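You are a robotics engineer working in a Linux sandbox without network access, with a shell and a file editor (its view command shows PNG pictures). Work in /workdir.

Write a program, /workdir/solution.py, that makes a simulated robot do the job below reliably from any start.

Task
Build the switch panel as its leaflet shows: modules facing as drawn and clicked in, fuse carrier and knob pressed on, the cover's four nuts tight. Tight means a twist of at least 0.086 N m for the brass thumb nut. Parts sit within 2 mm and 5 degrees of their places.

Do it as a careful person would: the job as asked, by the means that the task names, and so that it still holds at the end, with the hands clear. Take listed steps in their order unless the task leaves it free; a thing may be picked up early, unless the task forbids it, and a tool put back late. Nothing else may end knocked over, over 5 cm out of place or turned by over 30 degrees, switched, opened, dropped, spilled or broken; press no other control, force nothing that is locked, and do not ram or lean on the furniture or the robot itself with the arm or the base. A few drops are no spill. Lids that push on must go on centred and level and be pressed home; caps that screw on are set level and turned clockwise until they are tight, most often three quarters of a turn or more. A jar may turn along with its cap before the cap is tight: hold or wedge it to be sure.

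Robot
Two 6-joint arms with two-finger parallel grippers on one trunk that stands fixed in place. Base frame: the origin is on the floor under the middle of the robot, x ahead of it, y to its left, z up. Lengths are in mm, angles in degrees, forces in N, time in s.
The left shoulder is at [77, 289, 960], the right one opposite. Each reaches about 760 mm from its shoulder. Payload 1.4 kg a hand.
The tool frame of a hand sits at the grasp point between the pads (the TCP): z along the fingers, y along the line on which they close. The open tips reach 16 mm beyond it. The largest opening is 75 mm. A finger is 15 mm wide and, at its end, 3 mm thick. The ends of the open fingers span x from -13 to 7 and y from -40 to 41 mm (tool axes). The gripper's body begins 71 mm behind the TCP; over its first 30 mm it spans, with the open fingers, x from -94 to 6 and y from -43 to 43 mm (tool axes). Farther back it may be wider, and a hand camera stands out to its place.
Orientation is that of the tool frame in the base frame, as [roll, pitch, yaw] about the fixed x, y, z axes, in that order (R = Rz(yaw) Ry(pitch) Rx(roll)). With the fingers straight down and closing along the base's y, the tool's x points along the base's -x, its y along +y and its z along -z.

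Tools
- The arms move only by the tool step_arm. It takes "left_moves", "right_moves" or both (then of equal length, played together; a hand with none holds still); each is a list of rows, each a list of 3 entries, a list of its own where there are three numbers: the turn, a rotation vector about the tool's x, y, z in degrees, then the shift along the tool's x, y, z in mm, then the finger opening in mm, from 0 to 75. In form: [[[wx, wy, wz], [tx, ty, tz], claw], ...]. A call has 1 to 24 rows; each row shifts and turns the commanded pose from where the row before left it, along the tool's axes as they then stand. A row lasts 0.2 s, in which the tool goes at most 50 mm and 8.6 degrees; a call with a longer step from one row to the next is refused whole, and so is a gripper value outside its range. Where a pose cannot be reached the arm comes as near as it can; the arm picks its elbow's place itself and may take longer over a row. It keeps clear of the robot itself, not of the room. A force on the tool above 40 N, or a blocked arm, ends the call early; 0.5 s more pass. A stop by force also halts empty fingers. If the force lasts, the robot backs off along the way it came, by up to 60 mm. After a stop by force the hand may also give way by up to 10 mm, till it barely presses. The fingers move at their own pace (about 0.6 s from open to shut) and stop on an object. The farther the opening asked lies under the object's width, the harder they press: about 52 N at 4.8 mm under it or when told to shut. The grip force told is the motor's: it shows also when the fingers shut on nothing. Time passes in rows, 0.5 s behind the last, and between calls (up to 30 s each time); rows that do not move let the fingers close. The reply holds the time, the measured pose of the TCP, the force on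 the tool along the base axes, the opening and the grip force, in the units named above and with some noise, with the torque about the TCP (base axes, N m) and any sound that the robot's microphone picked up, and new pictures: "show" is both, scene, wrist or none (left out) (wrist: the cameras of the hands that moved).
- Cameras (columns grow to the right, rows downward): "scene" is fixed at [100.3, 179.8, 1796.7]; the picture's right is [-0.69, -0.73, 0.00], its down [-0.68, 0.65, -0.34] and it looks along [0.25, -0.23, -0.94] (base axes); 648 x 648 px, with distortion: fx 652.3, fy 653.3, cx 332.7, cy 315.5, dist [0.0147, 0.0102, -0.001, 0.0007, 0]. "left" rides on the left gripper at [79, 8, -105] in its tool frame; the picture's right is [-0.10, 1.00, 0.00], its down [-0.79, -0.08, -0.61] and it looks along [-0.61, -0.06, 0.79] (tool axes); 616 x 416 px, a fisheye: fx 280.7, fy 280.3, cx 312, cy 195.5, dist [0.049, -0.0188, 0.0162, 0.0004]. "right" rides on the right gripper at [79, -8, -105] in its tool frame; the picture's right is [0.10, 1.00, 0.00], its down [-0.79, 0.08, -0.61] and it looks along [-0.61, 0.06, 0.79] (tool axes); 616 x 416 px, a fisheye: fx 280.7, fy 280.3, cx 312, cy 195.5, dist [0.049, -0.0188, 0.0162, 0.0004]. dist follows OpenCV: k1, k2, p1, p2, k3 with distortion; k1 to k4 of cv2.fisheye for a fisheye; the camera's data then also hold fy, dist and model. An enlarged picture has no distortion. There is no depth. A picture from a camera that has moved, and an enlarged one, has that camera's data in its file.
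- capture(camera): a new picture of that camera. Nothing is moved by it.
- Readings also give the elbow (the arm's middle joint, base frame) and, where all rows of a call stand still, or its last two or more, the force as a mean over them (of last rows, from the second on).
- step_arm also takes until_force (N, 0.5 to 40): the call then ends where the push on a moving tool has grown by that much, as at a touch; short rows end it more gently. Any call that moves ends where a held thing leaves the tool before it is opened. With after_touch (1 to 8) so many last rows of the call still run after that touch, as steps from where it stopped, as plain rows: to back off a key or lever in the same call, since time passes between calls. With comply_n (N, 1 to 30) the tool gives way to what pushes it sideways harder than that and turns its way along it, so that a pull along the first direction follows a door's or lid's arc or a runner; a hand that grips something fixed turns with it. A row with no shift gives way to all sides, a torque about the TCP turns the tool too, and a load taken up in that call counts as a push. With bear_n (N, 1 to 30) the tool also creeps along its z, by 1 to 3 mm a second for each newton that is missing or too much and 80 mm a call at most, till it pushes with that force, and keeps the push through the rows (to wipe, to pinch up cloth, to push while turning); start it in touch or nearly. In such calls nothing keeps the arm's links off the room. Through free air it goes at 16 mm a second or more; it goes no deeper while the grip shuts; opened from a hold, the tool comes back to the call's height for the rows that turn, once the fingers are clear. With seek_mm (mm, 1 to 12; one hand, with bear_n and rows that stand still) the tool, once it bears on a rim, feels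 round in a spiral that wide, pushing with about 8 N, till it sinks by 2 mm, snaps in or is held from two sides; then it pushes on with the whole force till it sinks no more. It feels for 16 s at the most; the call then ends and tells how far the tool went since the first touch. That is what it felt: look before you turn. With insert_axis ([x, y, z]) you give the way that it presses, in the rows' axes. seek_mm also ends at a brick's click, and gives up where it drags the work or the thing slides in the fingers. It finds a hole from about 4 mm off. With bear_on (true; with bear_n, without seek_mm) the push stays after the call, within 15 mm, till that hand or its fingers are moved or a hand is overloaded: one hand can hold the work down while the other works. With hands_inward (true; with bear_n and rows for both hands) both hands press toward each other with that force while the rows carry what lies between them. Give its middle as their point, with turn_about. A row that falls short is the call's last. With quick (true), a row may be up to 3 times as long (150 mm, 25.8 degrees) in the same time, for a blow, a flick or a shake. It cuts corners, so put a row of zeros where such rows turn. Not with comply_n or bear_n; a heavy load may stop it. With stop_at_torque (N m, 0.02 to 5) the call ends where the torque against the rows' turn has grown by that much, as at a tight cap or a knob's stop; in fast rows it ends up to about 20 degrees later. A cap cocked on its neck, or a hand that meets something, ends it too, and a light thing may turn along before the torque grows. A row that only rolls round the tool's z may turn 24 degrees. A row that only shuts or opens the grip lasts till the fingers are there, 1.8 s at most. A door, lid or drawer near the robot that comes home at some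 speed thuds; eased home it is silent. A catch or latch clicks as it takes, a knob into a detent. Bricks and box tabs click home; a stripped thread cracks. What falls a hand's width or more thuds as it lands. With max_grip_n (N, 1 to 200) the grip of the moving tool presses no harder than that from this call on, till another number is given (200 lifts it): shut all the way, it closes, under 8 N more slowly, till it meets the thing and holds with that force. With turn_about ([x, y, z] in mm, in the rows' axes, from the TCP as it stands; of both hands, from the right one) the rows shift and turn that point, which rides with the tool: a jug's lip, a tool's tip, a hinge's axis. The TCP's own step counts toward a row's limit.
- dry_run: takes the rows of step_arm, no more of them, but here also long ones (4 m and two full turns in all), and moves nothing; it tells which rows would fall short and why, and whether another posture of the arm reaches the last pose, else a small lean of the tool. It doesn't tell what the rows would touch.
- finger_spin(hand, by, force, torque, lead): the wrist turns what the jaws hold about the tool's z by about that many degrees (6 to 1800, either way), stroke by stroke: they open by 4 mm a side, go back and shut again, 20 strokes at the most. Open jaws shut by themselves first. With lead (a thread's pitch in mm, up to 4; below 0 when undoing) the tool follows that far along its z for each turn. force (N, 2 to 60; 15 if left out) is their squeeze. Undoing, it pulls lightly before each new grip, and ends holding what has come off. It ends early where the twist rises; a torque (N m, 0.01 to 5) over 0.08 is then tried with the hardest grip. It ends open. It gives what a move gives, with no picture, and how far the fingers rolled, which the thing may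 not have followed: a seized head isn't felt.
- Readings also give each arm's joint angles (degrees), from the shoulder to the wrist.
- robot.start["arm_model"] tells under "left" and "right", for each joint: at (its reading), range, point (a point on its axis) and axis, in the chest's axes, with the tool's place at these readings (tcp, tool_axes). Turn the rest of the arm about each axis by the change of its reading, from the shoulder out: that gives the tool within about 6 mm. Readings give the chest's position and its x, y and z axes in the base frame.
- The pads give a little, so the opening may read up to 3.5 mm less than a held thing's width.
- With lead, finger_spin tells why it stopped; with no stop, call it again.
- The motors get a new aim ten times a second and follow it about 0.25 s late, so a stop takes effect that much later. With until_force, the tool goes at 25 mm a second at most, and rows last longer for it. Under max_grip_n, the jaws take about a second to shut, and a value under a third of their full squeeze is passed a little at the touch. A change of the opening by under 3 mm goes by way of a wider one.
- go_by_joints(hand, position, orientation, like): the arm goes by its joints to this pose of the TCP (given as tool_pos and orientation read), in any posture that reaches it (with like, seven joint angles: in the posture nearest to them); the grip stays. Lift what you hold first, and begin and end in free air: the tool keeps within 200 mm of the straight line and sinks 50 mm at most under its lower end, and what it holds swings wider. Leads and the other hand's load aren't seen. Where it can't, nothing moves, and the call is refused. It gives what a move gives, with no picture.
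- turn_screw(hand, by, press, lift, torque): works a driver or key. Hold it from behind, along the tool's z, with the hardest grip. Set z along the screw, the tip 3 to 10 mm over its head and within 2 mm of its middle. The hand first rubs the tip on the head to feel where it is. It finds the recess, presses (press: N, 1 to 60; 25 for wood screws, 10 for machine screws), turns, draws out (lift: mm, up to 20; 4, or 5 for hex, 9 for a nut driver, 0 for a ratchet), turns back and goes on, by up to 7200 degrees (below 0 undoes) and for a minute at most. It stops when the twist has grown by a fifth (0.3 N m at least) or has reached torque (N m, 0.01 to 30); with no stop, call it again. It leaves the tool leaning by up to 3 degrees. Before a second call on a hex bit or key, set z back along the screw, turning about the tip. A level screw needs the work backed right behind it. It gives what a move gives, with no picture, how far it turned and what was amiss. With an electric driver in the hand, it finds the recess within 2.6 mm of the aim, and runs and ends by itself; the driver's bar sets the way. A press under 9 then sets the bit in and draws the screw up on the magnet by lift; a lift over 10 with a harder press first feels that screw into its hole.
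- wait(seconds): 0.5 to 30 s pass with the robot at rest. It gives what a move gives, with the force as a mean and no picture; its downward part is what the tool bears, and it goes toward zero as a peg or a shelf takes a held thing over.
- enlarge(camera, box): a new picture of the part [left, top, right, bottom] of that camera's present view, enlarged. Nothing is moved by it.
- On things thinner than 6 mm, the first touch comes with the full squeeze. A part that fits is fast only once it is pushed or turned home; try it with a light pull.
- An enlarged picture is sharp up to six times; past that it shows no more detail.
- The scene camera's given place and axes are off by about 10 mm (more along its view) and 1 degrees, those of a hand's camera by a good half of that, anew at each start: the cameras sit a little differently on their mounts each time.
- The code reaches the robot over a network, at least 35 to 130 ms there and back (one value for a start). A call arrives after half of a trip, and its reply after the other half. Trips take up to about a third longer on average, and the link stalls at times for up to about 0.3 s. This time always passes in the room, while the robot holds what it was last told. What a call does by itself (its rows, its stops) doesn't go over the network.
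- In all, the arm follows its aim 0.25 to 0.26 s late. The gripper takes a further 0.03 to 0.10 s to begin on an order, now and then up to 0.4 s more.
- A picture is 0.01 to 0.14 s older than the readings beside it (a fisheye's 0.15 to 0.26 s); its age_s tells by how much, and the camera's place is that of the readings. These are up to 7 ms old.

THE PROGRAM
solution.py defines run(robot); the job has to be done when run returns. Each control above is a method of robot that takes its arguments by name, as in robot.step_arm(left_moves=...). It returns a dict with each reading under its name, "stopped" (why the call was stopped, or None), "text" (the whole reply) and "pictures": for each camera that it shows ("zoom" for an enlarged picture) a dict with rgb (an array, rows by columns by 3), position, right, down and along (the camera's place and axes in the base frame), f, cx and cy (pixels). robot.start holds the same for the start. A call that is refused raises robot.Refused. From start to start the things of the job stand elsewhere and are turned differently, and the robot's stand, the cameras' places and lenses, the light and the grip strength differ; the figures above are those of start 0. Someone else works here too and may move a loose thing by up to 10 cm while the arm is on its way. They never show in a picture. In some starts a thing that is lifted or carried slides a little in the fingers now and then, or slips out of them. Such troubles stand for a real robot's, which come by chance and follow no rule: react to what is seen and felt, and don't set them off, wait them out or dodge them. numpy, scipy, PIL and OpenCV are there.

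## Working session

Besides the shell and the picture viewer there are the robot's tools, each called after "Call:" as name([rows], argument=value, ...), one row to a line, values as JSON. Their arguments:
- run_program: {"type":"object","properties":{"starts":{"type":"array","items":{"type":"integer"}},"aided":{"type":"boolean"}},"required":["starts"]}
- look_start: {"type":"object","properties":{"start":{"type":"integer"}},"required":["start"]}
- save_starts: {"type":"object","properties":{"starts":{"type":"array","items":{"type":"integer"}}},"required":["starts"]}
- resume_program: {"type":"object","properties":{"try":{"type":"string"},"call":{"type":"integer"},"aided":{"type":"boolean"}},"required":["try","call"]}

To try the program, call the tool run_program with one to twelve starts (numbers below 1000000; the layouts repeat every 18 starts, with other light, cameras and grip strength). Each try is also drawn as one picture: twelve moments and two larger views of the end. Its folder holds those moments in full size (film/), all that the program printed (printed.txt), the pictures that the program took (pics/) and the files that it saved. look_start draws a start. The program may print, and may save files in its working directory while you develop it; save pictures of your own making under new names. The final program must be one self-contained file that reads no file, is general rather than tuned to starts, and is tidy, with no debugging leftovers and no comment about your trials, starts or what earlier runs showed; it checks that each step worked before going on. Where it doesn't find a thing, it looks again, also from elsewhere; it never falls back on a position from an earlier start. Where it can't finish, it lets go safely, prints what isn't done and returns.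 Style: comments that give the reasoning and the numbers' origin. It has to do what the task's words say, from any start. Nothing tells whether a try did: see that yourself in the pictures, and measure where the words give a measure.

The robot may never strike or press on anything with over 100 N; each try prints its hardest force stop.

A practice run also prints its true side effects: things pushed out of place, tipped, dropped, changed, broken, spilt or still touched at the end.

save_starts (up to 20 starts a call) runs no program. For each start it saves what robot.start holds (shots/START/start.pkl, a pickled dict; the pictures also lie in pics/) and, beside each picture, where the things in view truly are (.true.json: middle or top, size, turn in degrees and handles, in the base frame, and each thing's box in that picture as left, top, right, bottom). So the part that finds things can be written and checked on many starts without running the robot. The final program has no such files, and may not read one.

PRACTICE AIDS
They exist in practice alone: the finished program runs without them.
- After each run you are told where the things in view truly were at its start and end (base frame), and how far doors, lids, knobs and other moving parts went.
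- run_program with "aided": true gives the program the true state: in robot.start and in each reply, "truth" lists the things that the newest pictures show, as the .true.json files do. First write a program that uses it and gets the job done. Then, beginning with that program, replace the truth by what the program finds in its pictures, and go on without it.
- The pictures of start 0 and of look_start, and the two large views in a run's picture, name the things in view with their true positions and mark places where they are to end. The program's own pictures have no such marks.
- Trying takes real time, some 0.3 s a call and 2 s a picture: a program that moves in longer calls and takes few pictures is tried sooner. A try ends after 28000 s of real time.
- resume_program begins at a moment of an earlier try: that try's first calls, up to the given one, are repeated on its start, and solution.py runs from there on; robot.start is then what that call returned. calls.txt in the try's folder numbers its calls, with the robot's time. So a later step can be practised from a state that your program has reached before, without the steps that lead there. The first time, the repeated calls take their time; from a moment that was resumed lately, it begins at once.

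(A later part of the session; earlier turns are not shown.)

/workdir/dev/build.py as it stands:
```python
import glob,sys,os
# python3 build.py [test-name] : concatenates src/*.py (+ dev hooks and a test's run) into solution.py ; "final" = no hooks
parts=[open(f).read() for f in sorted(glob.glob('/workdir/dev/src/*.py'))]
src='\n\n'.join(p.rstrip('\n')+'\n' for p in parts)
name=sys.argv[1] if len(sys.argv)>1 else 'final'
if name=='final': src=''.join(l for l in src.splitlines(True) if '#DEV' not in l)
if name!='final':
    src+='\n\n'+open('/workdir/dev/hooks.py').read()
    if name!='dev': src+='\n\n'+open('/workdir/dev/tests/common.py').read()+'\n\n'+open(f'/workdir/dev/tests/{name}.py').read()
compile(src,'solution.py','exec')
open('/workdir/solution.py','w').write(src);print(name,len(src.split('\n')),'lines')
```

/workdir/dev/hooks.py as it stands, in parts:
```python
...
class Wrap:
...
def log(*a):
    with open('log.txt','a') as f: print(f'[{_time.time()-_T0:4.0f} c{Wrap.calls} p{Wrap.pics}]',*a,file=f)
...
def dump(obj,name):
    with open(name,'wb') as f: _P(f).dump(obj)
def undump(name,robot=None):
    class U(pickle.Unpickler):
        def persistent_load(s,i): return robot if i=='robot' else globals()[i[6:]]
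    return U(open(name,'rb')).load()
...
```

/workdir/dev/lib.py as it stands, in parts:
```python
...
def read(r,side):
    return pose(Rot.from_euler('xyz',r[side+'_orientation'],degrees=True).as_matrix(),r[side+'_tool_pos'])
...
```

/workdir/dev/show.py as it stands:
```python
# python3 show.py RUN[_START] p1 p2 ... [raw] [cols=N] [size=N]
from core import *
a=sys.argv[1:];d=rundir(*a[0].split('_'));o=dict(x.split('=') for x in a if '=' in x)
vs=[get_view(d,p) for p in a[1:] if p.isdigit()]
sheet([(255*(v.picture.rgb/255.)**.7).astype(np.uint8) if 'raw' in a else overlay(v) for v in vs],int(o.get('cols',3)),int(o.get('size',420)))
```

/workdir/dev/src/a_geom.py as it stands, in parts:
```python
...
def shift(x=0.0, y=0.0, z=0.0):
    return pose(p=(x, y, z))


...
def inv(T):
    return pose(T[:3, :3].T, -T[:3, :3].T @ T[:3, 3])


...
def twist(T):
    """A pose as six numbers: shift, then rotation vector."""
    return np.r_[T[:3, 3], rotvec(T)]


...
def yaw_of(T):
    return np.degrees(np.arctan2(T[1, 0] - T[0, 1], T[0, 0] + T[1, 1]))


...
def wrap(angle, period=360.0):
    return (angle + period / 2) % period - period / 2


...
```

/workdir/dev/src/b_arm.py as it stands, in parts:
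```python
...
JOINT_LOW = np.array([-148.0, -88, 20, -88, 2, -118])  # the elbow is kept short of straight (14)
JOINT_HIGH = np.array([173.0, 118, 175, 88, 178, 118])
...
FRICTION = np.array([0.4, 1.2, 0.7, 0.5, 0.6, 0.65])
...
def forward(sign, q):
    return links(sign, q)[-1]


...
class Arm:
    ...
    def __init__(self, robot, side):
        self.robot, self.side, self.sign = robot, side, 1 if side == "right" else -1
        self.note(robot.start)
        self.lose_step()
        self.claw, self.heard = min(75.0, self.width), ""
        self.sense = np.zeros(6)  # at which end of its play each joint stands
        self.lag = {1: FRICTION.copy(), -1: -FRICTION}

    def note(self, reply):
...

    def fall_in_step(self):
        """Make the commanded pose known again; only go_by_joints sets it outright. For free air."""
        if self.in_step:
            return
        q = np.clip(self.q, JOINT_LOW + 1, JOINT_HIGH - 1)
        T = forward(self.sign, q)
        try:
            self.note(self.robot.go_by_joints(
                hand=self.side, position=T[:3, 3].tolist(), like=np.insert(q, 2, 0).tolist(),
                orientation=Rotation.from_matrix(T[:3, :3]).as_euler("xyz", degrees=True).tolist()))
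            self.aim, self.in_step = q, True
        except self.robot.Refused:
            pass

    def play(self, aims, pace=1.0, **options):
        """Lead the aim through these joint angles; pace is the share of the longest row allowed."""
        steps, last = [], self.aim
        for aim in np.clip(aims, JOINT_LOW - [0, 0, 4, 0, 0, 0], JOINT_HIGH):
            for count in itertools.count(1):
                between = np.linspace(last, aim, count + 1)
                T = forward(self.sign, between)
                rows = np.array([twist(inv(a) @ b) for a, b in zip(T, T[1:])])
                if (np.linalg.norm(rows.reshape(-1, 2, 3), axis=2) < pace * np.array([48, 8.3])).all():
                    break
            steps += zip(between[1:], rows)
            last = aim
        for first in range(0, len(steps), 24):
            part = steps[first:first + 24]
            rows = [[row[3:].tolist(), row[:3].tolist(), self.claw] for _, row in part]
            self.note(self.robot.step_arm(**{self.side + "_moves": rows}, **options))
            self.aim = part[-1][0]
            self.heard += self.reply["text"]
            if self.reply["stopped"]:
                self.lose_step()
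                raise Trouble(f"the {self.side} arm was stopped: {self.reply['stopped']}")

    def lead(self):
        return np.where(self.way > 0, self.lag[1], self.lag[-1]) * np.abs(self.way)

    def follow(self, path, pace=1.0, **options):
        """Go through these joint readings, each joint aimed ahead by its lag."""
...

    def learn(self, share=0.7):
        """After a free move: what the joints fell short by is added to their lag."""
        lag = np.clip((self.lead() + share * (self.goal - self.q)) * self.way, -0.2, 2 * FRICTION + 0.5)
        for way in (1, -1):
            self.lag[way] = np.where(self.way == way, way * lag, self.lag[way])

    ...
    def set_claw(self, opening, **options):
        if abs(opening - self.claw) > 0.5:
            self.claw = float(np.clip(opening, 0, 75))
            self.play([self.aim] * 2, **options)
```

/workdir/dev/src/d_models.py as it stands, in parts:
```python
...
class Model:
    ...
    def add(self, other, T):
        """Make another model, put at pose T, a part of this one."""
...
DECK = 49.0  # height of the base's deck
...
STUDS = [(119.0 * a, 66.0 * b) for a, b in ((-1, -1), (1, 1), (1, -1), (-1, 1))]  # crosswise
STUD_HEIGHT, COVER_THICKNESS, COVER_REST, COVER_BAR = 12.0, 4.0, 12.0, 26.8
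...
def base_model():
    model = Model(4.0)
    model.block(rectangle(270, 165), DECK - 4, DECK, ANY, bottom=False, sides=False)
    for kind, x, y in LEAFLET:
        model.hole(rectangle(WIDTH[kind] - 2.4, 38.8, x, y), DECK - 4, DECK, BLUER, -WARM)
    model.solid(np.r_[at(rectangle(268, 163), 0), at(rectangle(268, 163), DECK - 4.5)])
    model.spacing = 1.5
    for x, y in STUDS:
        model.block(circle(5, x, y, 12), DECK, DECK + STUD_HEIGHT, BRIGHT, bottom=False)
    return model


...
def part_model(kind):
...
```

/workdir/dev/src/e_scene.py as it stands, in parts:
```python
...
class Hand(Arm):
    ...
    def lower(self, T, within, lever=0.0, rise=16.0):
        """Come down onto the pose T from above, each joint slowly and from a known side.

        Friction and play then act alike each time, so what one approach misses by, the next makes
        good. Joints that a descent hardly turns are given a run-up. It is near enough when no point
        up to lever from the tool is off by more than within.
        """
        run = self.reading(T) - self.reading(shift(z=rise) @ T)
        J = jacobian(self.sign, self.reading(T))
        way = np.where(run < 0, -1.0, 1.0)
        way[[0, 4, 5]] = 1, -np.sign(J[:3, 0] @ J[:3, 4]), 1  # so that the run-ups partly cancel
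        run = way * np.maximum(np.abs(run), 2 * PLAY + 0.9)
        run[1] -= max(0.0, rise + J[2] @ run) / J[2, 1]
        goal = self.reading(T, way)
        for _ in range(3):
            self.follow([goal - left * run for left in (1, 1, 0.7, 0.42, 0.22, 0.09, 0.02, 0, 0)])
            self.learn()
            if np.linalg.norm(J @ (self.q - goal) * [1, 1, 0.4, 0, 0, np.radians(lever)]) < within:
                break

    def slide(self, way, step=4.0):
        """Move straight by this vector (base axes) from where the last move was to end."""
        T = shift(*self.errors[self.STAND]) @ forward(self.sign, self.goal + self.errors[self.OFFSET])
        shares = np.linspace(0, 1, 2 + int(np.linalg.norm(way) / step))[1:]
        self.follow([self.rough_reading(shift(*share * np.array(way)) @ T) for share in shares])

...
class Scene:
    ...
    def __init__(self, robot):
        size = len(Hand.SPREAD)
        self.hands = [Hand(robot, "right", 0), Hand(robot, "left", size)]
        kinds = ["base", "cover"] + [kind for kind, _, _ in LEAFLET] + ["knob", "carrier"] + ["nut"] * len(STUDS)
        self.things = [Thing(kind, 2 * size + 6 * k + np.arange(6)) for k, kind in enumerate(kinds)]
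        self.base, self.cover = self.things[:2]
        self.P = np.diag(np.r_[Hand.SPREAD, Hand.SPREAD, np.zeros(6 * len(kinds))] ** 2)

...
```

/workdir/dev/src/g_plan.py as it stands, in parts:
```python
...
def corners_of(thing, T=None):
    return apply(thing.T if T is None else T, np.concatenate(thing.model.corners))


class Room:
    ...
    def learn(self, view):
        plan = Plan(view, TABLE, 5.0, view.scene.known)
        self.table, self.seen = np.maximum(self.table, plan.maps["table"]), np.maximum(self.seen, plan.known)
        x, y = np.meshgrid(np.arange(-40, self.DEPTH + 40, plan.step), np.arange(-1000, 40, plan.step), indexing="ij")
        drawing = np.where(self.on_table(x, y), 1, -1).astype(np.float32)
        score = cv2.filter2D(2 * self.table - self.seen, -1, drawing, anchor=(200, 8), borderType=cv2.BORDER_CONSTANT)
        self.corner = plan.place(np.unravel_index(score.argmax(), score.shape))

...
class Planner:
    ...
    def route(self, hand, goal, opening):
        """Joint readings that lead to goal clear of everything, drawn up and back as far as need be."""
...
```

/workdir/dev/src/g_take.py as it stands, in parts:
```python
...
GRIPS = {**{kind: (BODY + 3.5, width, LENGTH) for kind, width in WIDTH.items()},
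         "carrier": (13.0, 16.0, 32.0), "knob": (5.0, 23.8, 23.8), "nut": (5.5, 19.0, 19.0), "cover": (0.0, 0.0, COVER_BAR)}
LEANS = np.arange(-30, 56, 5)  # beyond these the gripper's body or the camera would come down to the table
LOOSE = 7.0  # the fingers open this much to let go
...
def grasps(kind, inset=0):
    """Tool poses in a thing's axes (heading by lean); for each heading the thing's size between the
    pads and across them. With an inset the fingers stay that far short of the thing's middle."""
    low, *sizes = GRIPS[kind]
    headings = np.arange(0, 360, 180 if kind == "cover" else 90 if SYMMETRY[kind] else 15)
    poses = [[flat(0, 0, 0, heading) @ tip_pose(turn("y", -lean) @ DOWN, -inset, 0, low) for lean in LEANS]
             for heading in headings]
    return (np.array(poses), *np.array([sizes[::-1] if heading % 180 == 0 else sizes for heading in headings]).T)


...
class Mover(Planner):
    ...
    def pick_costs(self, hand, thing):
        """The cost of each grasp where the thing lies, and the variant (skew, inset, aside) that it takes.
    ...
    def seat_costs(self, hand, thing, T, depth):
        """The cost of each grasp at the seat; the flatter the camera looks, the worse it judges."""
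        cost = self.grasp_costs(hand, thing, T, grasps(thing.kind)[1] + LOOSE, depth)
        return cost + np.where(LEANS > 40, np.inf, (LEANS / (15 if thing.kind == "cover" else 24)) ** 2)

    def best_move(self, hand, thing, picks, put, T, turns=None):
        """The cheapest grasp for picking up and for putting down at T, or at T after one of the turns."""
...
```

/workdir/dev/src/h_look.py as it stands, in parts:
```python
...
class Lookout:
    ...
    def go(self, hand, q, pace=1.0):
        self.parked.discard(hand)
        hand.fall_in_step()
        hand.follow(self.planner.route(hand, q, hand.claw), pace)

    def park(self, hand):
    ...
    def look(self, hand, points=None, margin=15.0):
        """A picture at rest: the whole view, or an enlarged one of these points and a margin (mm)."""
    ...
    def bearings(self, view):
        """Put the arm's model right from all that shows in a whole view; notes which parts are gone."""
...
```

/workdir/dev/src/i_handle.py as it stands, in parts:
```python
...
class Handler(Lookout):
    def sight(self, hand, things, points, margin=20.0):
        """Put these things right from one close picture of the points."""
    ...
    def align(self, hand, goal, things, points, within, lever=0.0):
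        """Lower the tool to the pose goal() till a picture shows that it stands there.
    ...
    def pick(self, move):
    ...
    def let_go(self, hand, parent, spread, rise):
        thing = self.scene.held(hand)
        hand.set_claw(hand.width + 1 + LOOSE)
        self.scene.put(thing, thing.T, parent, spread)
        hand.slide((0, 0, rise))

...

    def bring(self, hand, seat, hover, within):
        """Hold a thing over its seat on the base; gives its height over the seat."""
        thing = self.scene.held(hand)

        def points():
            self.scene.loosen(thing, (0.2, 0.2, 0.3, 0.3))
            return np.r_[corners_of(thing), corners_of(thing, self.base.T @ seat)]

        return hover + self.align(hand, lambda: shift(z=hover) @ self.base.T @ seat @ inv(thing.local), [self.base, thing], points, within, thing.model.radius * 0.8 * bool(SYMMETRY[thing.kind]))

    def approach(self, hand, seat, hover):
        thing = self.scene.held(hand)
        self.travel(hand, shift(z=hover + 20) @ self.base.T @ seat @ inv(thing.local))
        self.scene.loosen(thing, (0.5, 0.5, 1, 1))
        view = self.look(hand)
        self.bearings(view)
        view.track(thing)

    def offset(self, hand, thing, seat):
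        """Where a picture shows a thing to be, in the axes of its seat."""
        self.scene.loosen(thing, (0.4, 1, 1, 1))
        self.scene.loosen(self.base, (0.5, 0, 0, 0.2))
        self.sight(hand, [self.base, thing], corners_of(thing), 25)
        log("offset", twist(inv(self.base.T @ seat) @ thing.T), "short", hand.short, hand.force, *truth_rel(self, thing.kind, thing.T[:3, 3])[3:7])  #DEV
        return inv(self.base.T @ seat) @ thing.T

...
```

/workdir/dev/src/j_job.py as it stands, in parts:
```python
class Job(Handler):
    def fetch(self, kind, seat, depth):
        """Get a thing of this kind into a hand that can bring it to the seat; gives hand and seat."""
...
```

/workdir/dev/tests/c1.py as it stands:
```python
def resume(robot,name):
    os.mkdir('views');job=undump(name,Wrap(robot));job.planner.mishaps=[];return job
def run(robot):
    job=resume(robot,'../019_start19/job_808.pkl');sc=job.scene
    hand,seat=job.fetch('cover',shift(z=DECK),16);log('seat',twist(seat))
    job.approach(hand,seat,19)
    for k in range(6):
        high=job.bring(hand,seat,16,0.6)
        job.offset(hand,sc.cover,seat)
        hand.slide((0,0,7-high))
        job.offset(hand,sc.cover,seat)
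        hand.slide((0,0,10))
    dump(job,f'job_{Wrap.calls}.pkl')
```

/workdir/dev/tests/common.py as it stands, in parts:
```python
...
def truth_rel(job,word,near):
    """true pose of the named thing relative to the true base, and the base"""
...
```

Call:
resume_program(try="019_start19", call=808, aided=true)

```text
start 19: the program crashed; ended at 1299 s after 64 calls; force stops 0; side effects: sb cover is still touched; picture: runs/020_start19/film.png
truly, at the start (base frame, mm): yellow switch panel base middle [431.0, 89.0, 770.0], turned -91.0 degrees; brown cover plate middle [434.0, 424.0, 754.0], turned 1.0 degrees; grey fuse base middle [582.0, -168.0, 755.0], turned -105.0 degrees; red pilot lamp module middle [306.0, -23.0, 756.0], turned 155.0 degrees; rocker switch middle [475.0, -343.0, 758.0], turned -60.0 degrees; rocker switch middle [426.0, -146.0, 758.0], turned 64.0 degrees; rocker switch middle [638.0, -177.0, 758.0], turned -180.0 degrees; rocker switch middle [608.0, -234.0, 758.0], turned -82.0 degrees; dimmer module middle [336.0, -155.0, 760.0], turned 82.0 degrees; black usb module middle [371.0, -337.0, 755.0], turned -72.0 degrees; three-pin socket module middle [312.0, -252.0, 755.0], turned 72.0 degrees; three-pin socket module middle [409.0, -215.0, 755.0], turned -52.0 degrees; three-pin socket module middle [515.0, -212.0, 755.0], turned -87.0 degrees; blue fuse carrier middle [587.0, -277.0, 751.0], turned -109.0 degrees; black dimmer knob middle [443.0, -279.0, 747.0], turned 177.0 degrees; brass thumb nut middle [275.0, 40.0, 747.0], turned -34.0 degrees
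truly, at the end (base frame, mm): yellow switch panel base middle [431.0, 89.0, 770.0], turned -91.0 degrees; brown cover plate middle [430.0, 81.0, 808.0], turned -92.0 degrees; grey fuse base middle [470.0, 160.0, 783.0], turned -91.0 degrees; red pilot lamp module middle [469.0, 138.0, 784.0], turned -91.0 degrees; rocker switch middle [469.0, 115.0, 786.0], turned -91.0 degrees; rocker switch middle [468.0, 70.0, 786.0], turned -91.0 degrees; rocker switch middle [638.0, -177.0, 758.0], turned -180.0 degrees; rocker switch middle [469.0, 93.0, 786.0], turned -91.0 degrees; dimmer module middle [467.0, 14.0, 788.0], turned -91.0 degrees; black usb module middle [396.0, 151.0, 783.0], turned -91.0 degrees; three-pin socket module middle [393.0, 16.0, 783.0], turned -91.0 degrees; three-pin socket module middle [394.0, 61.0, 783.0], turned -91.0 degrees; three-pin socket module middle [395.0, 106.0, 783.0], turned -91.0 degrees; blue fuse carrier middle [587.0, -277.0, 751.0], turned -109.0 degrees; black dimmer knob middle [443.0, -279.0, 747.0], turned 177.0 degrees; brass thumb nut middle [275.0, 40.0, 747.0], turned -34.0 degrees
Traceback (most recent call last):
  File "solution.py", line 1810, in run
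    high=job.bring(hand,seat,16,0.6)
  File "solution.py", line 1658, in bring
    return hover + self.align(hand, lambda: shift(z=hover) @ self.base.T @ seat @ inv(thing.local), [self.base, thing], points, within, thing.model.radius * 0.8 * bool(SYMMETRY[thing.kind]))
                   ~~~~~~~~~~^^^^^^^^^^^^^^^^^^^^^^^^^^^^^^^^^^^^^^^^^^^^^^^^^^^^^^^^^^^^^^^^^^^^^^^^^^^^^^^^^^^^^^^^^^^^^^^^^^^^^^^^^^^^^^^^^^^^^^^^^^^^^^^^^^^^^^^^^^^^^^^^^^^^^^^^^^^^^^^^^
  File "solution.py", line 1610, in align
    raise Trouble(f"the {hand.side} hand does not come to rest where it should")
<run_path>.Trouble: the left hand does not come to rest where it should
```

```bash
cd /workdir; dev/lg 20_19; tail -22 runs/020_start19/track.txt; cd dev; python3 show.py 20_19 2 4 5 7 cols=2 size=416
```

```text
0 PLAN cover left 1.6 lean 5 odd [0. 0. 0. 0. 0. 0.] [437.09 420.76] 
2 align [2.2 -3.09 0.26] [0.12 -0.19 -0.37] short [1.3 -3.43 -0.36]
3 align [0.38 -2.91 -1.18] [0.11 0.09 -0.38] short [0.6 -2.86 -1.16]
3 shut 25.7 59.2 [1.96 -2.83 0.49]
4 held [-1.45 -0.11 -0.71 -0.31 -0.09 0.1 ]
4 seat [-0. -0. 49. 0. 0. 0.]
6 align [-0.31 -0.02 -1.83] [-0.01 0.23 -0.11] short [-0.93 -0.68 -1.62]
7 offset [-0.07 -0.55 13.95 -0.29 -0.1 -0.11] short [-1.15 -0.66 -1.82] [1.4 0. -0.5] tilt 0 foot 62.0
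8 offset [0.59 0.42 9.47 0.15 -0.28 -0.02] short [-0.39 -1.77 1.87] [0.5 0.5 0.3] tilt 0 foot 57.0
9 align [0.08 -1.1 -0.67] [-0.06 0.24 -0.34] short [0.08 -1.01 -0.13]
10 align [-1.4 -0.56 -1.51] [-0.05 0.24 -0.07] short [-1.5 -0.25 -1.3 ]
11 align [-1.37 -0.89 -0.46] [0.08 0.11 -0.39] short [-1.27 -1.23 -0.61]
12 align [-0.96 -0.51 -2.22] [-0.1 -0.03 -0.35] short [-0.93 -0.61 -1.89]
13 align [0.12 -2.55 1.43] [-0.1 -0.03 -0.29] short [0.18 -2.4 1.29]
14 align [-0.86 -2.09 1.4 ] [0.16 0.09 -0.52] short [-0.99 -2.09 1.37]
p4 left wide cover 1 0.84 183 chi 3.9 [ 0.38 -2.97 -0.31  0.03 -0.11 -0.26]
p5 left wide base 1 0.88 358 chi 1.8 [-0.71  1.48  0.51  0.41  0.44  0.35]
p5 left wide nut 0 1.0 14 chi -1 [-0.95 -0.09  0.5  -0.08  0.09 -0.07]
p5 left wide cover 1 0.67 145 chi 0.2 [ 0.03 -0.14 -0.08  0.42  0.09  0.04]
p6 left wide base 1 0.88 287 chi 1.0 [ 0.59 -0.56  0.12  0.11  0.18 -0.11]
p6 left wide cover 1 0.86 187 chi 0.3 [ 0.21 -0.04 -0.21 -0.14 -0.08 -0.02]
p7 left wide base 1 0.87 285 chi 0.2 [-0.   -0.03  0.02  0.11  0.13 -0.02]
p7 left wide cover 1 0.86 186 chi 0.0 [ 0.   -0.   -0.03 -0.02 -0.06 -0.  ]
p8 left wide base 1 0.93 288 chi 0.4 [ 0.44  0.04 -0.23  0.05  0.07 -0.09]
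p8 left wide cover 1 0.99 167 chi 0.3 [-0.    0.15  0.43  0.22 -0.05  0.05]
p9 left wide base 1 0.86 280 chi 0.4 [-0.23  0.05  0.3   0.1   0.2   0.05]
p9 left wide cover 1 0.88 190 chi 1.4 [ 0.   -0.08 -0.48 -0.26 -0.05 -0.08]
p10 left wide base 1 0.9 316 chi 0.5 [-0.48 -0.14  0.28 -0.14  0.2  -0.  ]
p10 left wide cover 1 0.94 203 chi 0.1 [ 0.    0.09 -0.04 -0.06 -0.12  0.04]
p11 left wide base 1 0.89 312 chi 0.4 [ 0.26  0.07 -0.22  0.02  0.15 -0.07]
p11 left wide cover 1 0.89 193 chi 0.2 [ 0.   -0.07 -0.15 -0.04  0.01 -0.05]
p12 left wide base 1 0.9 292 chi 0.4 [0.09 0.02 0.41 0.08 0.07 0.03]
p12 left wide cover 1 0.88 191 chi 0.0 [ 0.   -0.05 -0.01  0.05 -0.01 -0.04]
p13 left wide base 1 0.88 297 chi 0.4 [-0.33  0.19 -0.24  0.1   0.19 -0.03]
p13 left wide cover 1 0.84 182 chi 0.3 [ 0.    0.05 -0.24 -0.17  0.07 -0.04]
p14 left wide base 1 0.88 296 chi 0.3 [-0.13 -0.26 -0.08 -0.07  0.2   0.04]
p14 left wide cover 1 0.81 177 chi 0.1 [ 0.   -0.07 -0.1   0.03  0.05 -0.04]
```

View /workdir/dev/v/a.png

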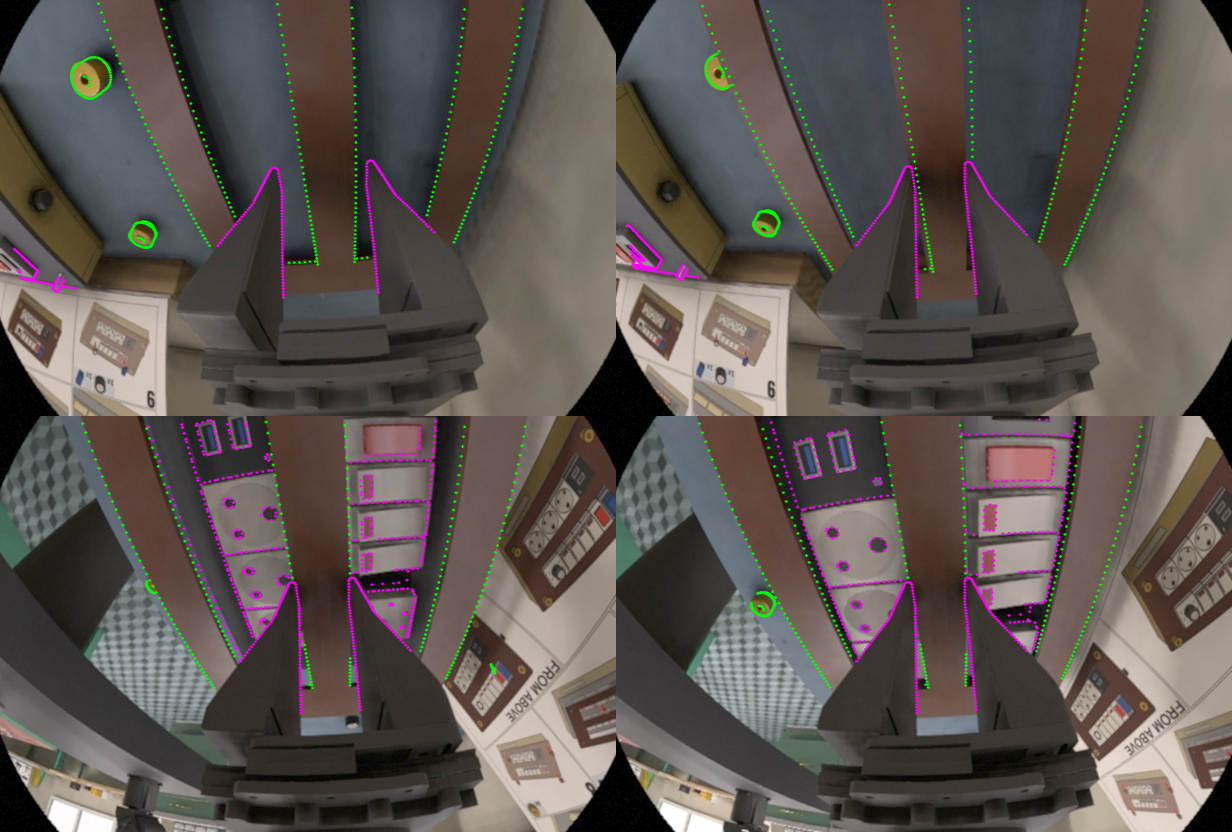

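```bash
cd /workdir/dev; python3 - <<'E'
p='src/e_scene.py';s=open(p).read()
s=s.replace("""            self.learn()
""","""            if globals().get("VERBOSE"): log("  lower", (self.q - goal) * way, "lead", self.lead() * way, "run", run)  #DEV
            self.learn()
""")
open(p,'w').write(s)
p='src/g_take.py';s=open(p).read()
s=s.replace("""    low, *sizes = GRIPS[kind]
""","""    low, *sizes = GRIPS[kind]
    inset += 25 * (kind == "cover")  # so that the camera sees the ends of its windows
""")
open(p,'w').write(s)
p='tests/c1.py';s=open(p).read()
s=s.replace("def run(robot):","VERBOSE=1\ndef run(robot):").replace("range(6)","range(3)")
open(p,'w').write(s)
E
python3 build.py c1
```

```text
c1 1819 lines
```

Call:
resume_program(try="019_start19", call=808, aided=true)

```text
start 19: the program ran to its end; ended at 1370 s after 108 calls; force stops 0; side effects: sb cover is still touched; picture: runs/021_start19/film.png
truly, at the start (base frame, mm): yellow switch panel base middle [431.0, 89.0, 770.0], turned -91.0 degrees; brown cover plate middle [434.0, 424.0, 754.0], turned 1.0 degrees; grey fuse base middle [582.0, -168.0, 755.0], turned -105.0 degrees; red pilot lamp module middle [306.0, -23.0, 756.0], turned 155.0 degrees; rocker switch middle [475.0, -343.0, 758.0], turned -60.0 degrees; rocker switch middle [426.0, -146.0, 758.0], turned 64.0 degrees; rocker switch middle [638.0, -177.0, 758.0], turned -180.0 degrees; rocker switch middle [608.0, -234.0, 758.0], turned -82.0 degrees; dimmer module middle [336.0, -155.0, 760.0], turned 82.0 degrees; black usb module middle [371.0, -337.0, 755.0], turned -72.0 degrees; three-pin socket module middle [312.0, -252.0, 755.0], turned 72.0 degrees; three-pin socket module middle [409.0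, -215.0, 755.0], turned -52.0 degrees; three-pin socket module middle [515.0, -212.0, 755.0], turned -87.0 degrees; blue fuse carrier middle [587.0, -277.0, 751.0], turned -109.0 degrees; black dimmer knob middle [443.0, -279.0, 747.0], turned 177.0 degrees; brass thumb nut middle [275.0, 40.0, 747.0], turned -34.0 degrees
truly, at the end (base frame, mm): yellow switch panel base middle [431.0, 89.0, 770.0], turned -91.0 degrees; brown cover plate middle [433.0, 81.0, 806.0], turned -91.0 degrees; grey fuse base middle [470.0, 160.0, 783.0], turned -91.0 degrees; red pilot lamp module middle [469.0, 138.0, 784.0], turned -91.0 degrees; rocker switch middle [469.0, 115.0, 786.0], turned -91.0 degrees; rocker switch middle [468.0, 70.0, 786.0], turned -91.0 degrees; rocker switch middle [638.0, -177.0, 758.0], turned -180.0 degrees; rocker switch middle [469.0, 93.0, 786.0], turned -91.0 degrees; dimmer module middle [467.0, 14.0, 788.0], turned -91.0 degrees; black usb module middle [396.0, 151.0, 783.0], turned -91.0 degrees; three-pin socket module middle [393.0, 16.0, 783.0], turned -91.0 degrees; three-pin socket module middle [394.0, 61.0, 783.0], turned -91.0 degrees; three-pin socket module middle [395.0, 106.0, 783.0], turned -91.0 degrees; blue fuse carrier middle [587.0, -277.0, 751.0], turned -109.0 degrees; black dimmer knob middle [443.0, -279.0, 747.0], turned 177.0 degrees; brass thumb nut middle [275.0, 40.0, 747.0], turned -34.0 degrees
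```

```bash
cd /workdir; dev/lg 21_19 | sed -E 's/ run .*//' | head -70; grep -m3 "run " runs/021_start19/log.txt | sed 's/.*run//'; grep "run " runs/021_start19/log.txt | tail -1| sed 's/.*run//'
```

```text
0 PLAN cover left 1.5 lean 5 odd [0. 0. 0. 0. 0. 0.] [437.09 420.76] 
1 lower [0.54 0.12 0.01 0.41 -0.47 0.53] lead [-0.2 0.45 1.9 1.11 0.63 0.9 ]
1 lower [0.5 -0.23 0.28 0.01 -0.39 0.13] lead [-0.2 0.36 1.89 0.82 0.95 0.53]
1 lower [0.44 0.26 -0.49 -0.32 -0.11 0.04] lead [-0.2 0.52 1.69 0.82 1.23 0.44]
2 align [3.09 -2.17 0.81] [-0.1 -0.14 -0.38] short [2.05 -2.85 -0.02]
2 lower [0.64 -0.15 0.44 0.53 0.04 0.13] lead [-0.2 0.34 1.9 1.04 1.3 0.41]
2 lower [0.71 -0.08 0.04 0.02 0.26 -0.07] lead [-0.2 0.45 1.59 0.67 1.27 0.32]
2 lower [0.42 0.02 -0.12 -0.01 -0.24 -0.17] lead [-0.2 0.5 1.56 0.65 1.09 0.37]
3 align [1.75 -2.9 0.01] [-0.19 -0.17 -0.57] short [1.64 -2.99 0.1 ]
3 lower [0.53 0.02 -0.17 -0.1 -0.05 -0.03] lead [-0.2 0.49 1.65 0.66 1.26 0.49]
3 lower [0.51 0.12 0.13 0.2 0.16 0.07] lead [-0.2 0.47 1.76 0.73 1.3 0.51]
3 lower [0.56 0.01 0.35 -0.02 -0.06 -0.02] lead [-0.2 0.39 1.67 0.59 1.18 0.46]
4 align [-1.25 -4.39 -1.37] [-0.13 0.39 -0.31] short [-1.32 -4.26 -1.27]
4 lower [0.53 -0.15 -0.16 -0.04 -0.17 0.06] lead [-0.2 0.38 1.43 0.6 1.23 0.48]
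4 lower [0.53 0.01 -0.03 0.07 0.03 0.06] lead [-0.2 0.49 1.54 0.63 1.35 0.43]
4 lower [0.59 0.12 -0.08 -0.13 0.11 0.06] lead [-0.2 0.48 1.56 0.58 1.32 0.39]
5 align [0.61 -3.28 -0.6 ] [0.06 0.22 -0.5 ] short [0.7 -3.43 -0.51]
5 shut 25.9 58.5 [1.94 -3.27 -0.08]
6 held [-1.53 0.15 -0.01 -0.15 -0.29 0.4 ]
6 seat [-0. -0. 49. 0. 0. 0.]
7 lower [0.1 -0. 0.12 -0.11 0.43 -0.61] lead [-0.2 0.4 1.62 0.67 1.25 0.35]
7 lower [0.09 0.15 -0.24 -0.12 0.13 -0.31] lead [-0.2 0.4 1.53 0.75 0.95 0.78]
7 lower [-0.02 0.05 0.48 0.36 -0.16 -0.01] lead [-0.2 0.29 1.7 0.83 0.85 0.99]
8 align [-0.95 0.96 -2.54] [-0.07 0.2 0.04] short [-1.4 0.47 -2.5 ]
8 lower [-0.06 -0.03 0.3 0.26 -0.08 -0.06] lead [-0.18 0.26 1.37 0.58 0.97 1. ]
8 lower [0.02 0.01 0.1 0.08 -0.08 0.14] lead [-0.14 0.28 1.16 0.4 1.02 1.04]
8 lower [0.13 -0.02 -0.34 -0.5 0.32 0.04] lead [-0.16 0.27 1.08 0.34 1.08 0.94]
9 align [-0.1 -0.1 1.46] [0.28 0.08 0.01] short [-0.13 -0.09 1.66]
10 offset [0.07 -0.24 16.97 -0.19 0.36 -0.08] short [-0.25 -0.12 1.56] [0. 0.2 -0.7] tilt 0 foot 65.0
11 offset [0.43 0.6 9.47 0.19 0.14 0.19] short [0.19 -0.81 1.98] [0.3 0.5 1.7] tilt 0 foot 57.0
11 lower [0.14 0.04 -0.26 -0.11 0.17 0.09] lead [-0.2 0.29 1.32 0.69 0.85 0.91]
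11 lower [0.12 0.03 0.49 0.33 -0.07 -0.01] lead [-0.2 0.26 1.5 0.77 0.74 0.85]
11 lower [0.03 0.07 -0.19 -0.06 -0.17 -0.11] lead [-0.2 0.24 1.16 0.54 0.78 0.86]
12 align [0.13 -1.09 -0.29] [-0.16 0.22 -0.28] short [0.21 -1.02 0.06]
12 lower [0.25 0.2 -0.18 -0.31 0.17 0.35] lead [-0.2 0.2 1.29 0.59 0.9 0.94]
12 lower [0.21 -0.03 0.06 0.14 0.05 -0.14] lead [-0.2 0.06 1.42 0.8 0.79 0.69]
12 lower [0.2 -0.05 -0.16 -0.06 -0.05 -0.14] lead [-0.2 0.08 1.38 0.71 0.75 0.79]
13 align [0.08 -1.97 0.59] [-0.08 -0.04 -0.43] short [-0.06 -1.91 0.9 ]
13 lower [0.25 0.06 0.01 0.04 0.08 0.08] lead [-0.2 0.11 1.49 0.75 0.78 0.89]
13 lower [0.05 0.09 0.29 0.26 -0.12 -0.12] lead [-0.2 0.07 1.49 0.72 0.73 0.84]
13 lower [0.07 -0.04 -0.1 -0.16 -0.33 -0.02] lead [-0.2 0.01 1.28 0.54 0.81 0.92]
14 align [-0.91 -1.37 0.4 ] [-0.15 0.18 -0.27] short [-0.82 -1.31 0.4 ]
14 lower [0.22 0.02 0.1 0.22 0.08 0.18] lead [-0.2 0.04 1.36 0.65 1.04 0.93]
14 lower [0.06 -0.01 0.27 0.04 -0.13 -0.12] lead [-0.2 0.03 1.28 0.49 0.98 0.81]
14 lower [0.13 -0.1 -0.08 -0.01 0.08 -0.02] lead [-0.2 0.03 1.09 0.47 1.08 0.89]
15 align [0.17 -0.94 0.77] [0.04 -0.13 -0.21] short [0.12 -1.08 0.89]
15 lower [0.21 0.05 -0.19 -0.44 0.13 0.22] lead [-0.2 0.1 1.15 0.48 1.02 0.9 ]
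15 lower [0.29 0.04 -0.3 0.06 0.2 0.12] lead [-0.2 0.06 1.28 0.78 0.93 0.75]
15 lower [0.1 0.02 0.21 0.14 -0.21 -0.37] lead [-0.2 0.04 1.49 0.75 0.79 0.66]
16 align [-1.07 -0.76 -1.22] [-0.09 0.11 -0.5 ] short [-1.04 -0.87 -1.21]
16 lower [0.1 0.03 -0.07 0.12 -0.03 -0.07] lead [-0.2 0.02 1.34 0.64 0.94 0.93]
16 lower [0.04 0.05 0.04 0.02 -0.05 -0.06] lead [-0.2 -0. 1.39 0.56 0.96 0.97]
17 align [-0.61 -0.42 -0.43] [0.01 0.12 -0.15] short [-0.44 -0.25 -0.59]
18 offset [0.45 -0.99 15.4 -0.09 0.11 -0.26] short [-0.63 -0.25 -0.79] [0.4 0.2 -0.3] tilt 0 foot 64.0
19 offset [0.38 0.06 9.61 0.35 0.15 0.28] short [-0.11 -0.38 2.03] [0.4 -0.3 2.2] tilt 0 foot 57.0
19 lower [0.13 0.37 -0.26 -0.3 0.02 -0.05] lead [-0.2 -0.03 1.36 0.54 0.99 1.02]
19 lower [0.24 0.22 0.04 0.01 0.21 0.15] lead [-0.2 -0.2 1.55 0.75 0.98 1.05]
19 lower [0.16 0.25 -0.24 -0.08 -0.06 0.14] lead [-0.2 -0.2 1.52 0.74 0.83 0.95]
20 align [-0.57 -1.61 -1.33] [-0.05 0.26 -0.16] short [-0.41 -1.47 -0.98]
20 lower [0.16 0.33 0.12 0.18 0.02 -0. ] lead [-0.2 -0.2 1.69 0.8 0.88 0.85]
20 lower [0.18 0.11 0.15 -0.07 -0.19 -0.01] lead [-0.2 -0.2 1.6 0.67 0.86 0.85]
20 lower [0.1 0.09 0.01 0.17 0.01 -0.1 ] lead [-0.2 -0.2 1.49 0.72 0.99 0.86]
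21 align [0.08 -0.81 -1.03] [0.01 0. -0.26] short [0.11 -0.92 -0.8 ]
21 lower [0.24 0.19 0.14 0.01 0.19 -0.16] lead [-0.2 -0.2 1.49 0.6 0.99 0.93]
21 lower [0.32 0.18 0.41 0.43 0. 0.14] lead [-0.2 -0.2 1.4 0.59 0.85 1.04]
21 lower [0.15 0.17 -0.24 -0.33 -0.11 0.05] lead [-0.2 -0.2 1.11 0.29 0.85 0.94]
22 align [-1.12 -1.07 -0.5 ] [0.05 0.27 -0.16] short [-1.15 -1.02 -0.37]
22 lower [0.05 0.18 -0.2 -0.24 0.02 -0.09] lead [-0.2 -0.2 1.28 0.53 0.93 0.91]
23 align [-0.63 -0.32 -0.61] [0.17 0.24 -0.29] short [-0.5 -0.16 -0.49]
24 offset [0.3 -1. 15.12 -0.23 0.19 -0.33] short [-0.6 -0.16 -0.68] [1.6 0.5 -0.9] tilt 0 foot 63.0
 [ 1.34  2.02  0.92 -2.89  1.5   2.6 ]
 [ 1.34  2.02  0.92 -2.89  1.5   2.6 ]
 [ 1.34  2.02  0.92 -2.89  1.5   2.6 ]
 [ 1.34  1.4   1.67 -2.92  1.5   2.6 ]
```

```bash
cd /workdir/dev; cat > t.py <<'E'
from core import *
for s in (19,27):
  for f in sorted(glob.glob(f'../runs/019_start{s}/job_*.pkl'))[::3]:
    j=undump(f)
    for h in j.scene.hands: print(f[-7:-4],h.side[0],'up',h.lag[1],'dn',h.lag[-1],'aim-q',h.aim-h.q)
E
python3 t.py; grep -c go_by ../runs/019_start19/calls.txt; ls ../runs/019_start19 ../runs/021_start19 | tr '\n' ' '
```

```text
282 r up [0.44 1.36 0.19 0.5  0.66 0.67] dn [-0.4  -1.2  -0.7  -0.97 -0.6  -0.65] aim-q [-0.2  -0.39  0.61 -1.79  0.46  0.77]
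282 l up [0.34 1.22 0.74 0.5  0.74 0.63] dn [-0.4  -1.2  -0.7  -0.77 -0.6  -0.65] aim-q [ 0.22 -1.54 -0.86  0.38 -0.39  0.35]
447 r up [0.6  1.41 0.28 0.5  0.83 0.73] dn [-0.4  -1.65 -0.7  -0.72 -0.6  -0.65] aim-q [ 0.47 -1.52 -1.75  0.73 -0.62  0.25]
447 l up [0.22 1.71 0.18 0.5  0.65 0.25] dn [-0.4  -1.2  -0.7  -0.47 -0.6  -0.65] aim-q [-0.3  -0.4   0.73  0.11  0.55  0.75]
634 r up [0.44 0.77 0.64 0.5  0.68 0.78] dn [-0.4  -1.65 -0.7  -0.58 -0.6  -0.65] aim-q [-0.59 -0.4  -0.82  0.42  0.47  0.68]
634 l up [-0.2   0.45  1.9   0.5   0.63  0.9 ] dn [-0.4  -1.2  -0.7  -1.11 -0.6  -0.65] aim-q [-0.26 -2.14  0.32  0.64 -0.38  0.74]
766 r up [0.36 1.32 0.79 0.5  0.68 0.74] dn [-0.4  -1.65 -0.7  -0.97 -0.6  -0.65] aim-q [ 0.25 -1.97 -0.04 -0.13  0.41  0.39]
766 l up [-0.2   0.45  1.9   0.5   0.63  0.9 ] dn [-0.4  -1.2  -0.7  -1.11 -0.6  -0.65] aim-q [-1.21 -0.98  1.11  1.06 -0.19 -0.95]
210 r up [1.3  2.9  0.41 0.5  0.45 0.6 ] dn [-0.4  -1.2  -0.7  -1.5  -0.6  -0.65] aim-q [ 0.02 -0.03  0.14 -0.2  -0.01  0.  ]
210 l up [0.4  1.2  0.7  0.5  0.6  0.65] dn [-0.4  -1.2  -0.7  -0.5  -0.6  -0.65] aim-q [ 0.03 -0.26  0.59  0.24  0.28 -0.34]
342 r up [ 0.11  1.46 -0.01  0.5   0.38  0.42] dn [-0.4  -1.2  -0.7  -0.06 -0.6  -0.65] aim-q [ 0.03 -1.85 -0.79  0.42  0.2   0.09]
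342 l up [0.4  1.2  0.7  0.5  0.6  0.65] dn [-0.4  -1.2  -0.7  -0.5  -0.6  -0.65] aim-q [ 0.03 -0.26  0.59  0.24  0.28 -0.34]
442 r up [0.44 1.18 0.6  0.5  0.81 0.83] dn [-0.4  -1.2  -0.7  -0.67 -0.6  -0.65] aim-q [ 0.23 -1.53 -1.07  0.55  0.42  0.39]
442 l up [0.4  1.2  0.7  0.5  0.6  0.65] dn [-0.4  -1.2  -0.7  -0.5  -0.6  -0.65] aim-q [ 0.03 -0.26  0.59  0.24  0.28 -0.34]
563 r up [ 0.36  1.19 -0.02  0.5   0.67  0.67] dn [-0.4  -1.2  -0.7   0.1  -0.6  -0.65] aim-q [ 0.31 -1.28 -1.37  0.98  0.36  0.39]
563 l up [0.4  1.2  0.7  0.5  0.6  0.65] dn [-0.4  -1.2  -0.7  -0.5  -0.6  -0.65] aim-q [ 0.03 -0.26  0.59  0.24  0.28 -0.34]
5
../runs/019_start19: calls.txt film film.png job_282.pkl job_339.pkl job_403.pkl job_447.pkl job_512.pkl job_539.pkl job_634.pkl job_680.pkl job_723.pkl job_766.pkl job_808.pkl log.txt pics printed.txt solution.py track.txt views  ../runs/021_start19: calls.txt film film.png job_108.pkl log.txt pics printed.txt solution.py track.txt views 
```

```bash
cd /workdir/dev; python3 - <<'E'
p='src/b_arm.py';s=open(p).read()
a=s.index("    def fall_in_step");b=s.index("    def play(")
s=s[:a]+'''    def fall_in_step(self):
        """Make sure of the commanded pose; only go_by_joints sets it outright. For free air."""
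        q = np.clip(self.aim, JOINT_LOW - [0, 0, 4, 0, 0, 0], JOINT_HIGH)
        T = forward(self.sign, q)
        try:
            self.note(self.robot.go_by_joints(
                hand=self.side, position=T[:3, 3].tolist(), like=np.insert(q, 2, 0).tolist(),
                orientation=Rotation.from_matrix(T[:3, :3]).as_euler("xyz", degrees=True).tolist()))
            self.aim, self.in_step = q, True
        except self.robot.Refused as refusal:
            log("REFUSED", refusal)  #DEV
            pass

'''+s[b:]
s=s.replace('''    def learn(self, share=0.7):
        """After a free move: what the joints fell short by is added to their lag."""
        lag = np.clip((self.lead() + share * (self.goal - self.q)) * self.way, -0.2, 2 * FRICTION + 0.5)
''','''    def learn(self):
        """After a free move: what the joints fell short by is added to their lag.

        They stick and slip by some 0.2 degrees, so the more tries at one place, the less each counts.
        """
        self.tries = 1 + self.tries * (np.abs(self.goal - self.practised).max() < 5)
        self.practised = self.goal.copy()
        share = max(0.3, 1 / (0.35 + self.tries))
        lag = np.clip((self.lead() + share * (self.goal - self.q)) * self.way, -0.6, 2 * FRICTION + 1)
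''')
s=s.replace("""        self.lag = {1: FRICTION.copy(), -1: -FRICTION}
""","""        self.lag, self.practised, self.tries = {1: FRICTION.copy(), -1: -FRICTION}, self.q, 0
""")
open(p,'w').write(s)
p='src/h_look.py';s=open(p).read()
s=s.replace("""        hand.fall_in_step()
        hand.follow(self.planner.route(hand, q, hand.claw), pace)
""","""        if not hand.in_step:
            hand.fall_in_step()
        hand.follow(self.planner.route(hand, q, hand.claw), pace)
        hand.fall_in_step()
""")
open(p,'w').write(s)
p='src/d_models.py';s=open(p).read()
s=s.replace("    model.spacing = 1.5\n    for x, y in STUDS","    model.spacing = 0.8\n    for x, y in STUDS")
open(p,'w').write(s)
p='src/g_take.py';s=open(p).read()
s=s.replace('"cover": (0.0, 0.0, COVER_BAR)','"cover": (0.8, 0.0, COVER_BAR)')
open(p,'w').write(s)
p='src/i_handle.py';s=open(p).read()
s=s.replace("hand.set_claw(hand.width + 1 + LOOSE)","hand.set_claw(hand.width + 1 + (LOOSE / 2 if thing is self.cover else LOOSE))  # the rockers' keys are near")
s=s.replace("""        return hover + self.align(hand, lambda: shift(z=hover) @ self.base.T @ seat @ inv(thing.local), [self.base, thing],""","""        return hover + self.align(hand, lambda: shift(z=hover) @ self.base.T @ seat @ inv(thing.local), self.with_panel(thing),""")
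s=s.replace("self.sight(hand, [self.base, thing], corners_of(thing), 25)","self.sight(hand, self.with_panel(thing), corners_of(thing), 25)")
s=s.replace("    def bring(self","""    def with_panel(self, thing):
        return list(dict.fromkeys([self.cover] * (self.cover.parent is self.base) + [self.base, thing]))

    def bring(self""")
open(p,'w').write(s)
E
cat >> tests/common.py <<'E'
def resume(robot,name):
    os.mkdir('views');job=undump(name,Wrap(robot));job.planner.mishaps=[]
    for h in job.scene.hands: h.practised,h.tries,h.lag=h.q,0,{1: FRICTION.copy(), -1: -FRICTION}
    job.base.model=base_model()
    for k,seat in job.scene.fixed: job.base.model.add(part_model(k),seat)
    return job
def say(r):
    log('SAY',' | '.join(l for l in r['text'].split('\n') if not re.match(r'(left|right)_(ori|elbow|joint|tool)|chest|time',l))[-600:])
E
cat > tests/c1.py <<'E'
def run(robot):
    job=resume(robot,'../019_start19/job_808.pkl');sc=job.scene
    hand,seat=job.fetch('cover',shift(z=DECK),16);log('seat',twist(seat))
    job.approach(hand,seat,19)
    for k in range(4):
        high=job.bring(hand,seat,17,1.0)
        hand.slide((0,0,6-high))
        if job.offset(hand,sc.cover,seat)[2,3]<10.4: break
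        hand.slide((0,0,11))
    job.let_go(hand,job.base,(.5,6,1,.3),25)
    sc.put(sc.cover,job.base.T@seat,job.base,(.6,3,.5,.3))
    job.offset(hand,sc.cover,seat)
    sc.put(sc.cover,job.base.T@seat,job.base,(.6,.1,.05,.25))
    job.bearings(job.look(hand))
    dump(job,f'job_{Wrap.calls}.pkl')
    nut=min((t for t in sc.known if t.kind=='nut'),key=lambda t:np.linalg.norm(t.T[:2,3]-[275,40]))
    seat=shift(-119,-66,DECK+4);P=job.planner
    put=P.seat_costs(hand,nut,job.base.T@seat,0)+np.where(LEANS==0,0,np.inf)
    put+=np.array([abs(wrap(15*k+yaw_of(job.base.T)))/40 for k in range(24)])[:,None]
    m=P.best_move(hand,nut,P.pick_costs(hand,nut),put,job.base.T@seat);log(m.cost)
    seat=inv(job.base.T)@m.target
    job.pick(m);job.approach(hand,seat,11)
    high=job.bring(hand,seat,11,.7);job.offset(hand,nut,seat)
    hand.slide((0,0,4-high));job.offset(hand,nut,seat)
    dump(job,f'job_{Wrap.calls}.pkl')
    for k in range(3):
        r=job.robot.finger_spin(hand='left',by=360,force=15,torque=.1,lead=.8);say(r);hand.note(r)
        job.look(hand,corners_of(nut),25);log(*truth_rel(job,'nut',nut.T[:3,3]))
E
python3 build.py c1
```

```text
c1 1851 lines
```

Call:
resume_program(try="019_start19", call=808, aided=true)

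```text
start 19: the program ran to its end; ended at 1370 s after 74 calls; force stops 0; side effects: none; picture: runs/022_start19/film.png
truly, at the start (base frame, mm): yellow switch panel base middle [431.0, 89.0, 770.0], turned -91.0 degrees; brown cover plate middle [434.0, 424.0, 754.0], turned 1.0 degrees; grey fuse base middle [582.0, -168.0, 755.0], turned -105.0 degrees; red pilot lamp module middle [306.0, -23.0, 756.0], turned 155.0 degrees; rocker switch middle [475.0, -343.0, 758.0], turned -60.0 degrees; rocker switch middle [426.0, -146.0, 758.0], turned 64.0 degrees; rocker switch middle [638.0, -177.0, 758.0], turned -180.0 degrees; rocker switch middle [608.0, -234.0, 758.0], turned -82.0 degrees; dimmer module middle [336.0, -155.0, 760.0], turned 82.0 degrees; black usb module middle [371.0, -337.0, 755.0], turned -72.0 degrees; three-pin socket module middle [312.0, -252.0, 755.0], turned 72.0 degrees; three-pin socket module middle [409.0, -215.0, 755.0], turned -52.0 degrees; three-pin socket module middle [515.0, -212.0, 755.0], turned -87.0 degrees; blue fuse carrier middle [587.0, -277.0, 751.0], turned -109.0 degrees; black dimmer knob middle [443.0, -279.0, 747.0], turned 177.0 degrees; brass thumb nut middle [275.0, 40.0, 747.0], turned -34.0 degrees
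truly, at the end (base frame, mm): yellow switch panel base middle [432.0, 90.0, 770.0], turned -92.0 degrees; brown cover plate middle [431.0, 84.0, 790.0], turned -92.0 degrees; grey fuse base middle [472.0, 161.0, 783.0], turned -91.0 degrees; red pilot lamp module middle [470.0, 138.0, 784.0], turned -92.0 degrees; rocker switch middle [470.0, 116.0, 786.0], turned -91.0 degrees; rocker switch middle [469.0, 71.0, 786.0], turned -91.0 degrees; rocker switch middle [638.0, -177.0, 758.0], turned -180.0 degrees; rocker switch middle [469.0, 94.0, 786.0], turned -91.0 degrees; dimmer module middle [467.0, 15.0, 788.0], turned -91.0 degrees; black usb module middle [397.0, 152.0, 783.0], turned -92.0 degrees; three-pin socket module middle [393.0, 17.0, 783.0], turned -92.0 degrees; three-pin socket module middle [395.0, 62.0, 783.0], turned -92.0 degrees; three-pin socket module middle [396.0, 107.0, 783.0], turned -91.0 degrees; blue fuse carrier middle [587.0, -277.0, 751.0], turned -109.0 degrees; black dimmer knob middle [443.0, -279.0, 747.0], turned 177.0 degrees; brass thumb nut middle [369.0, 204.0, 801.0], turned 45.0 degrees
```

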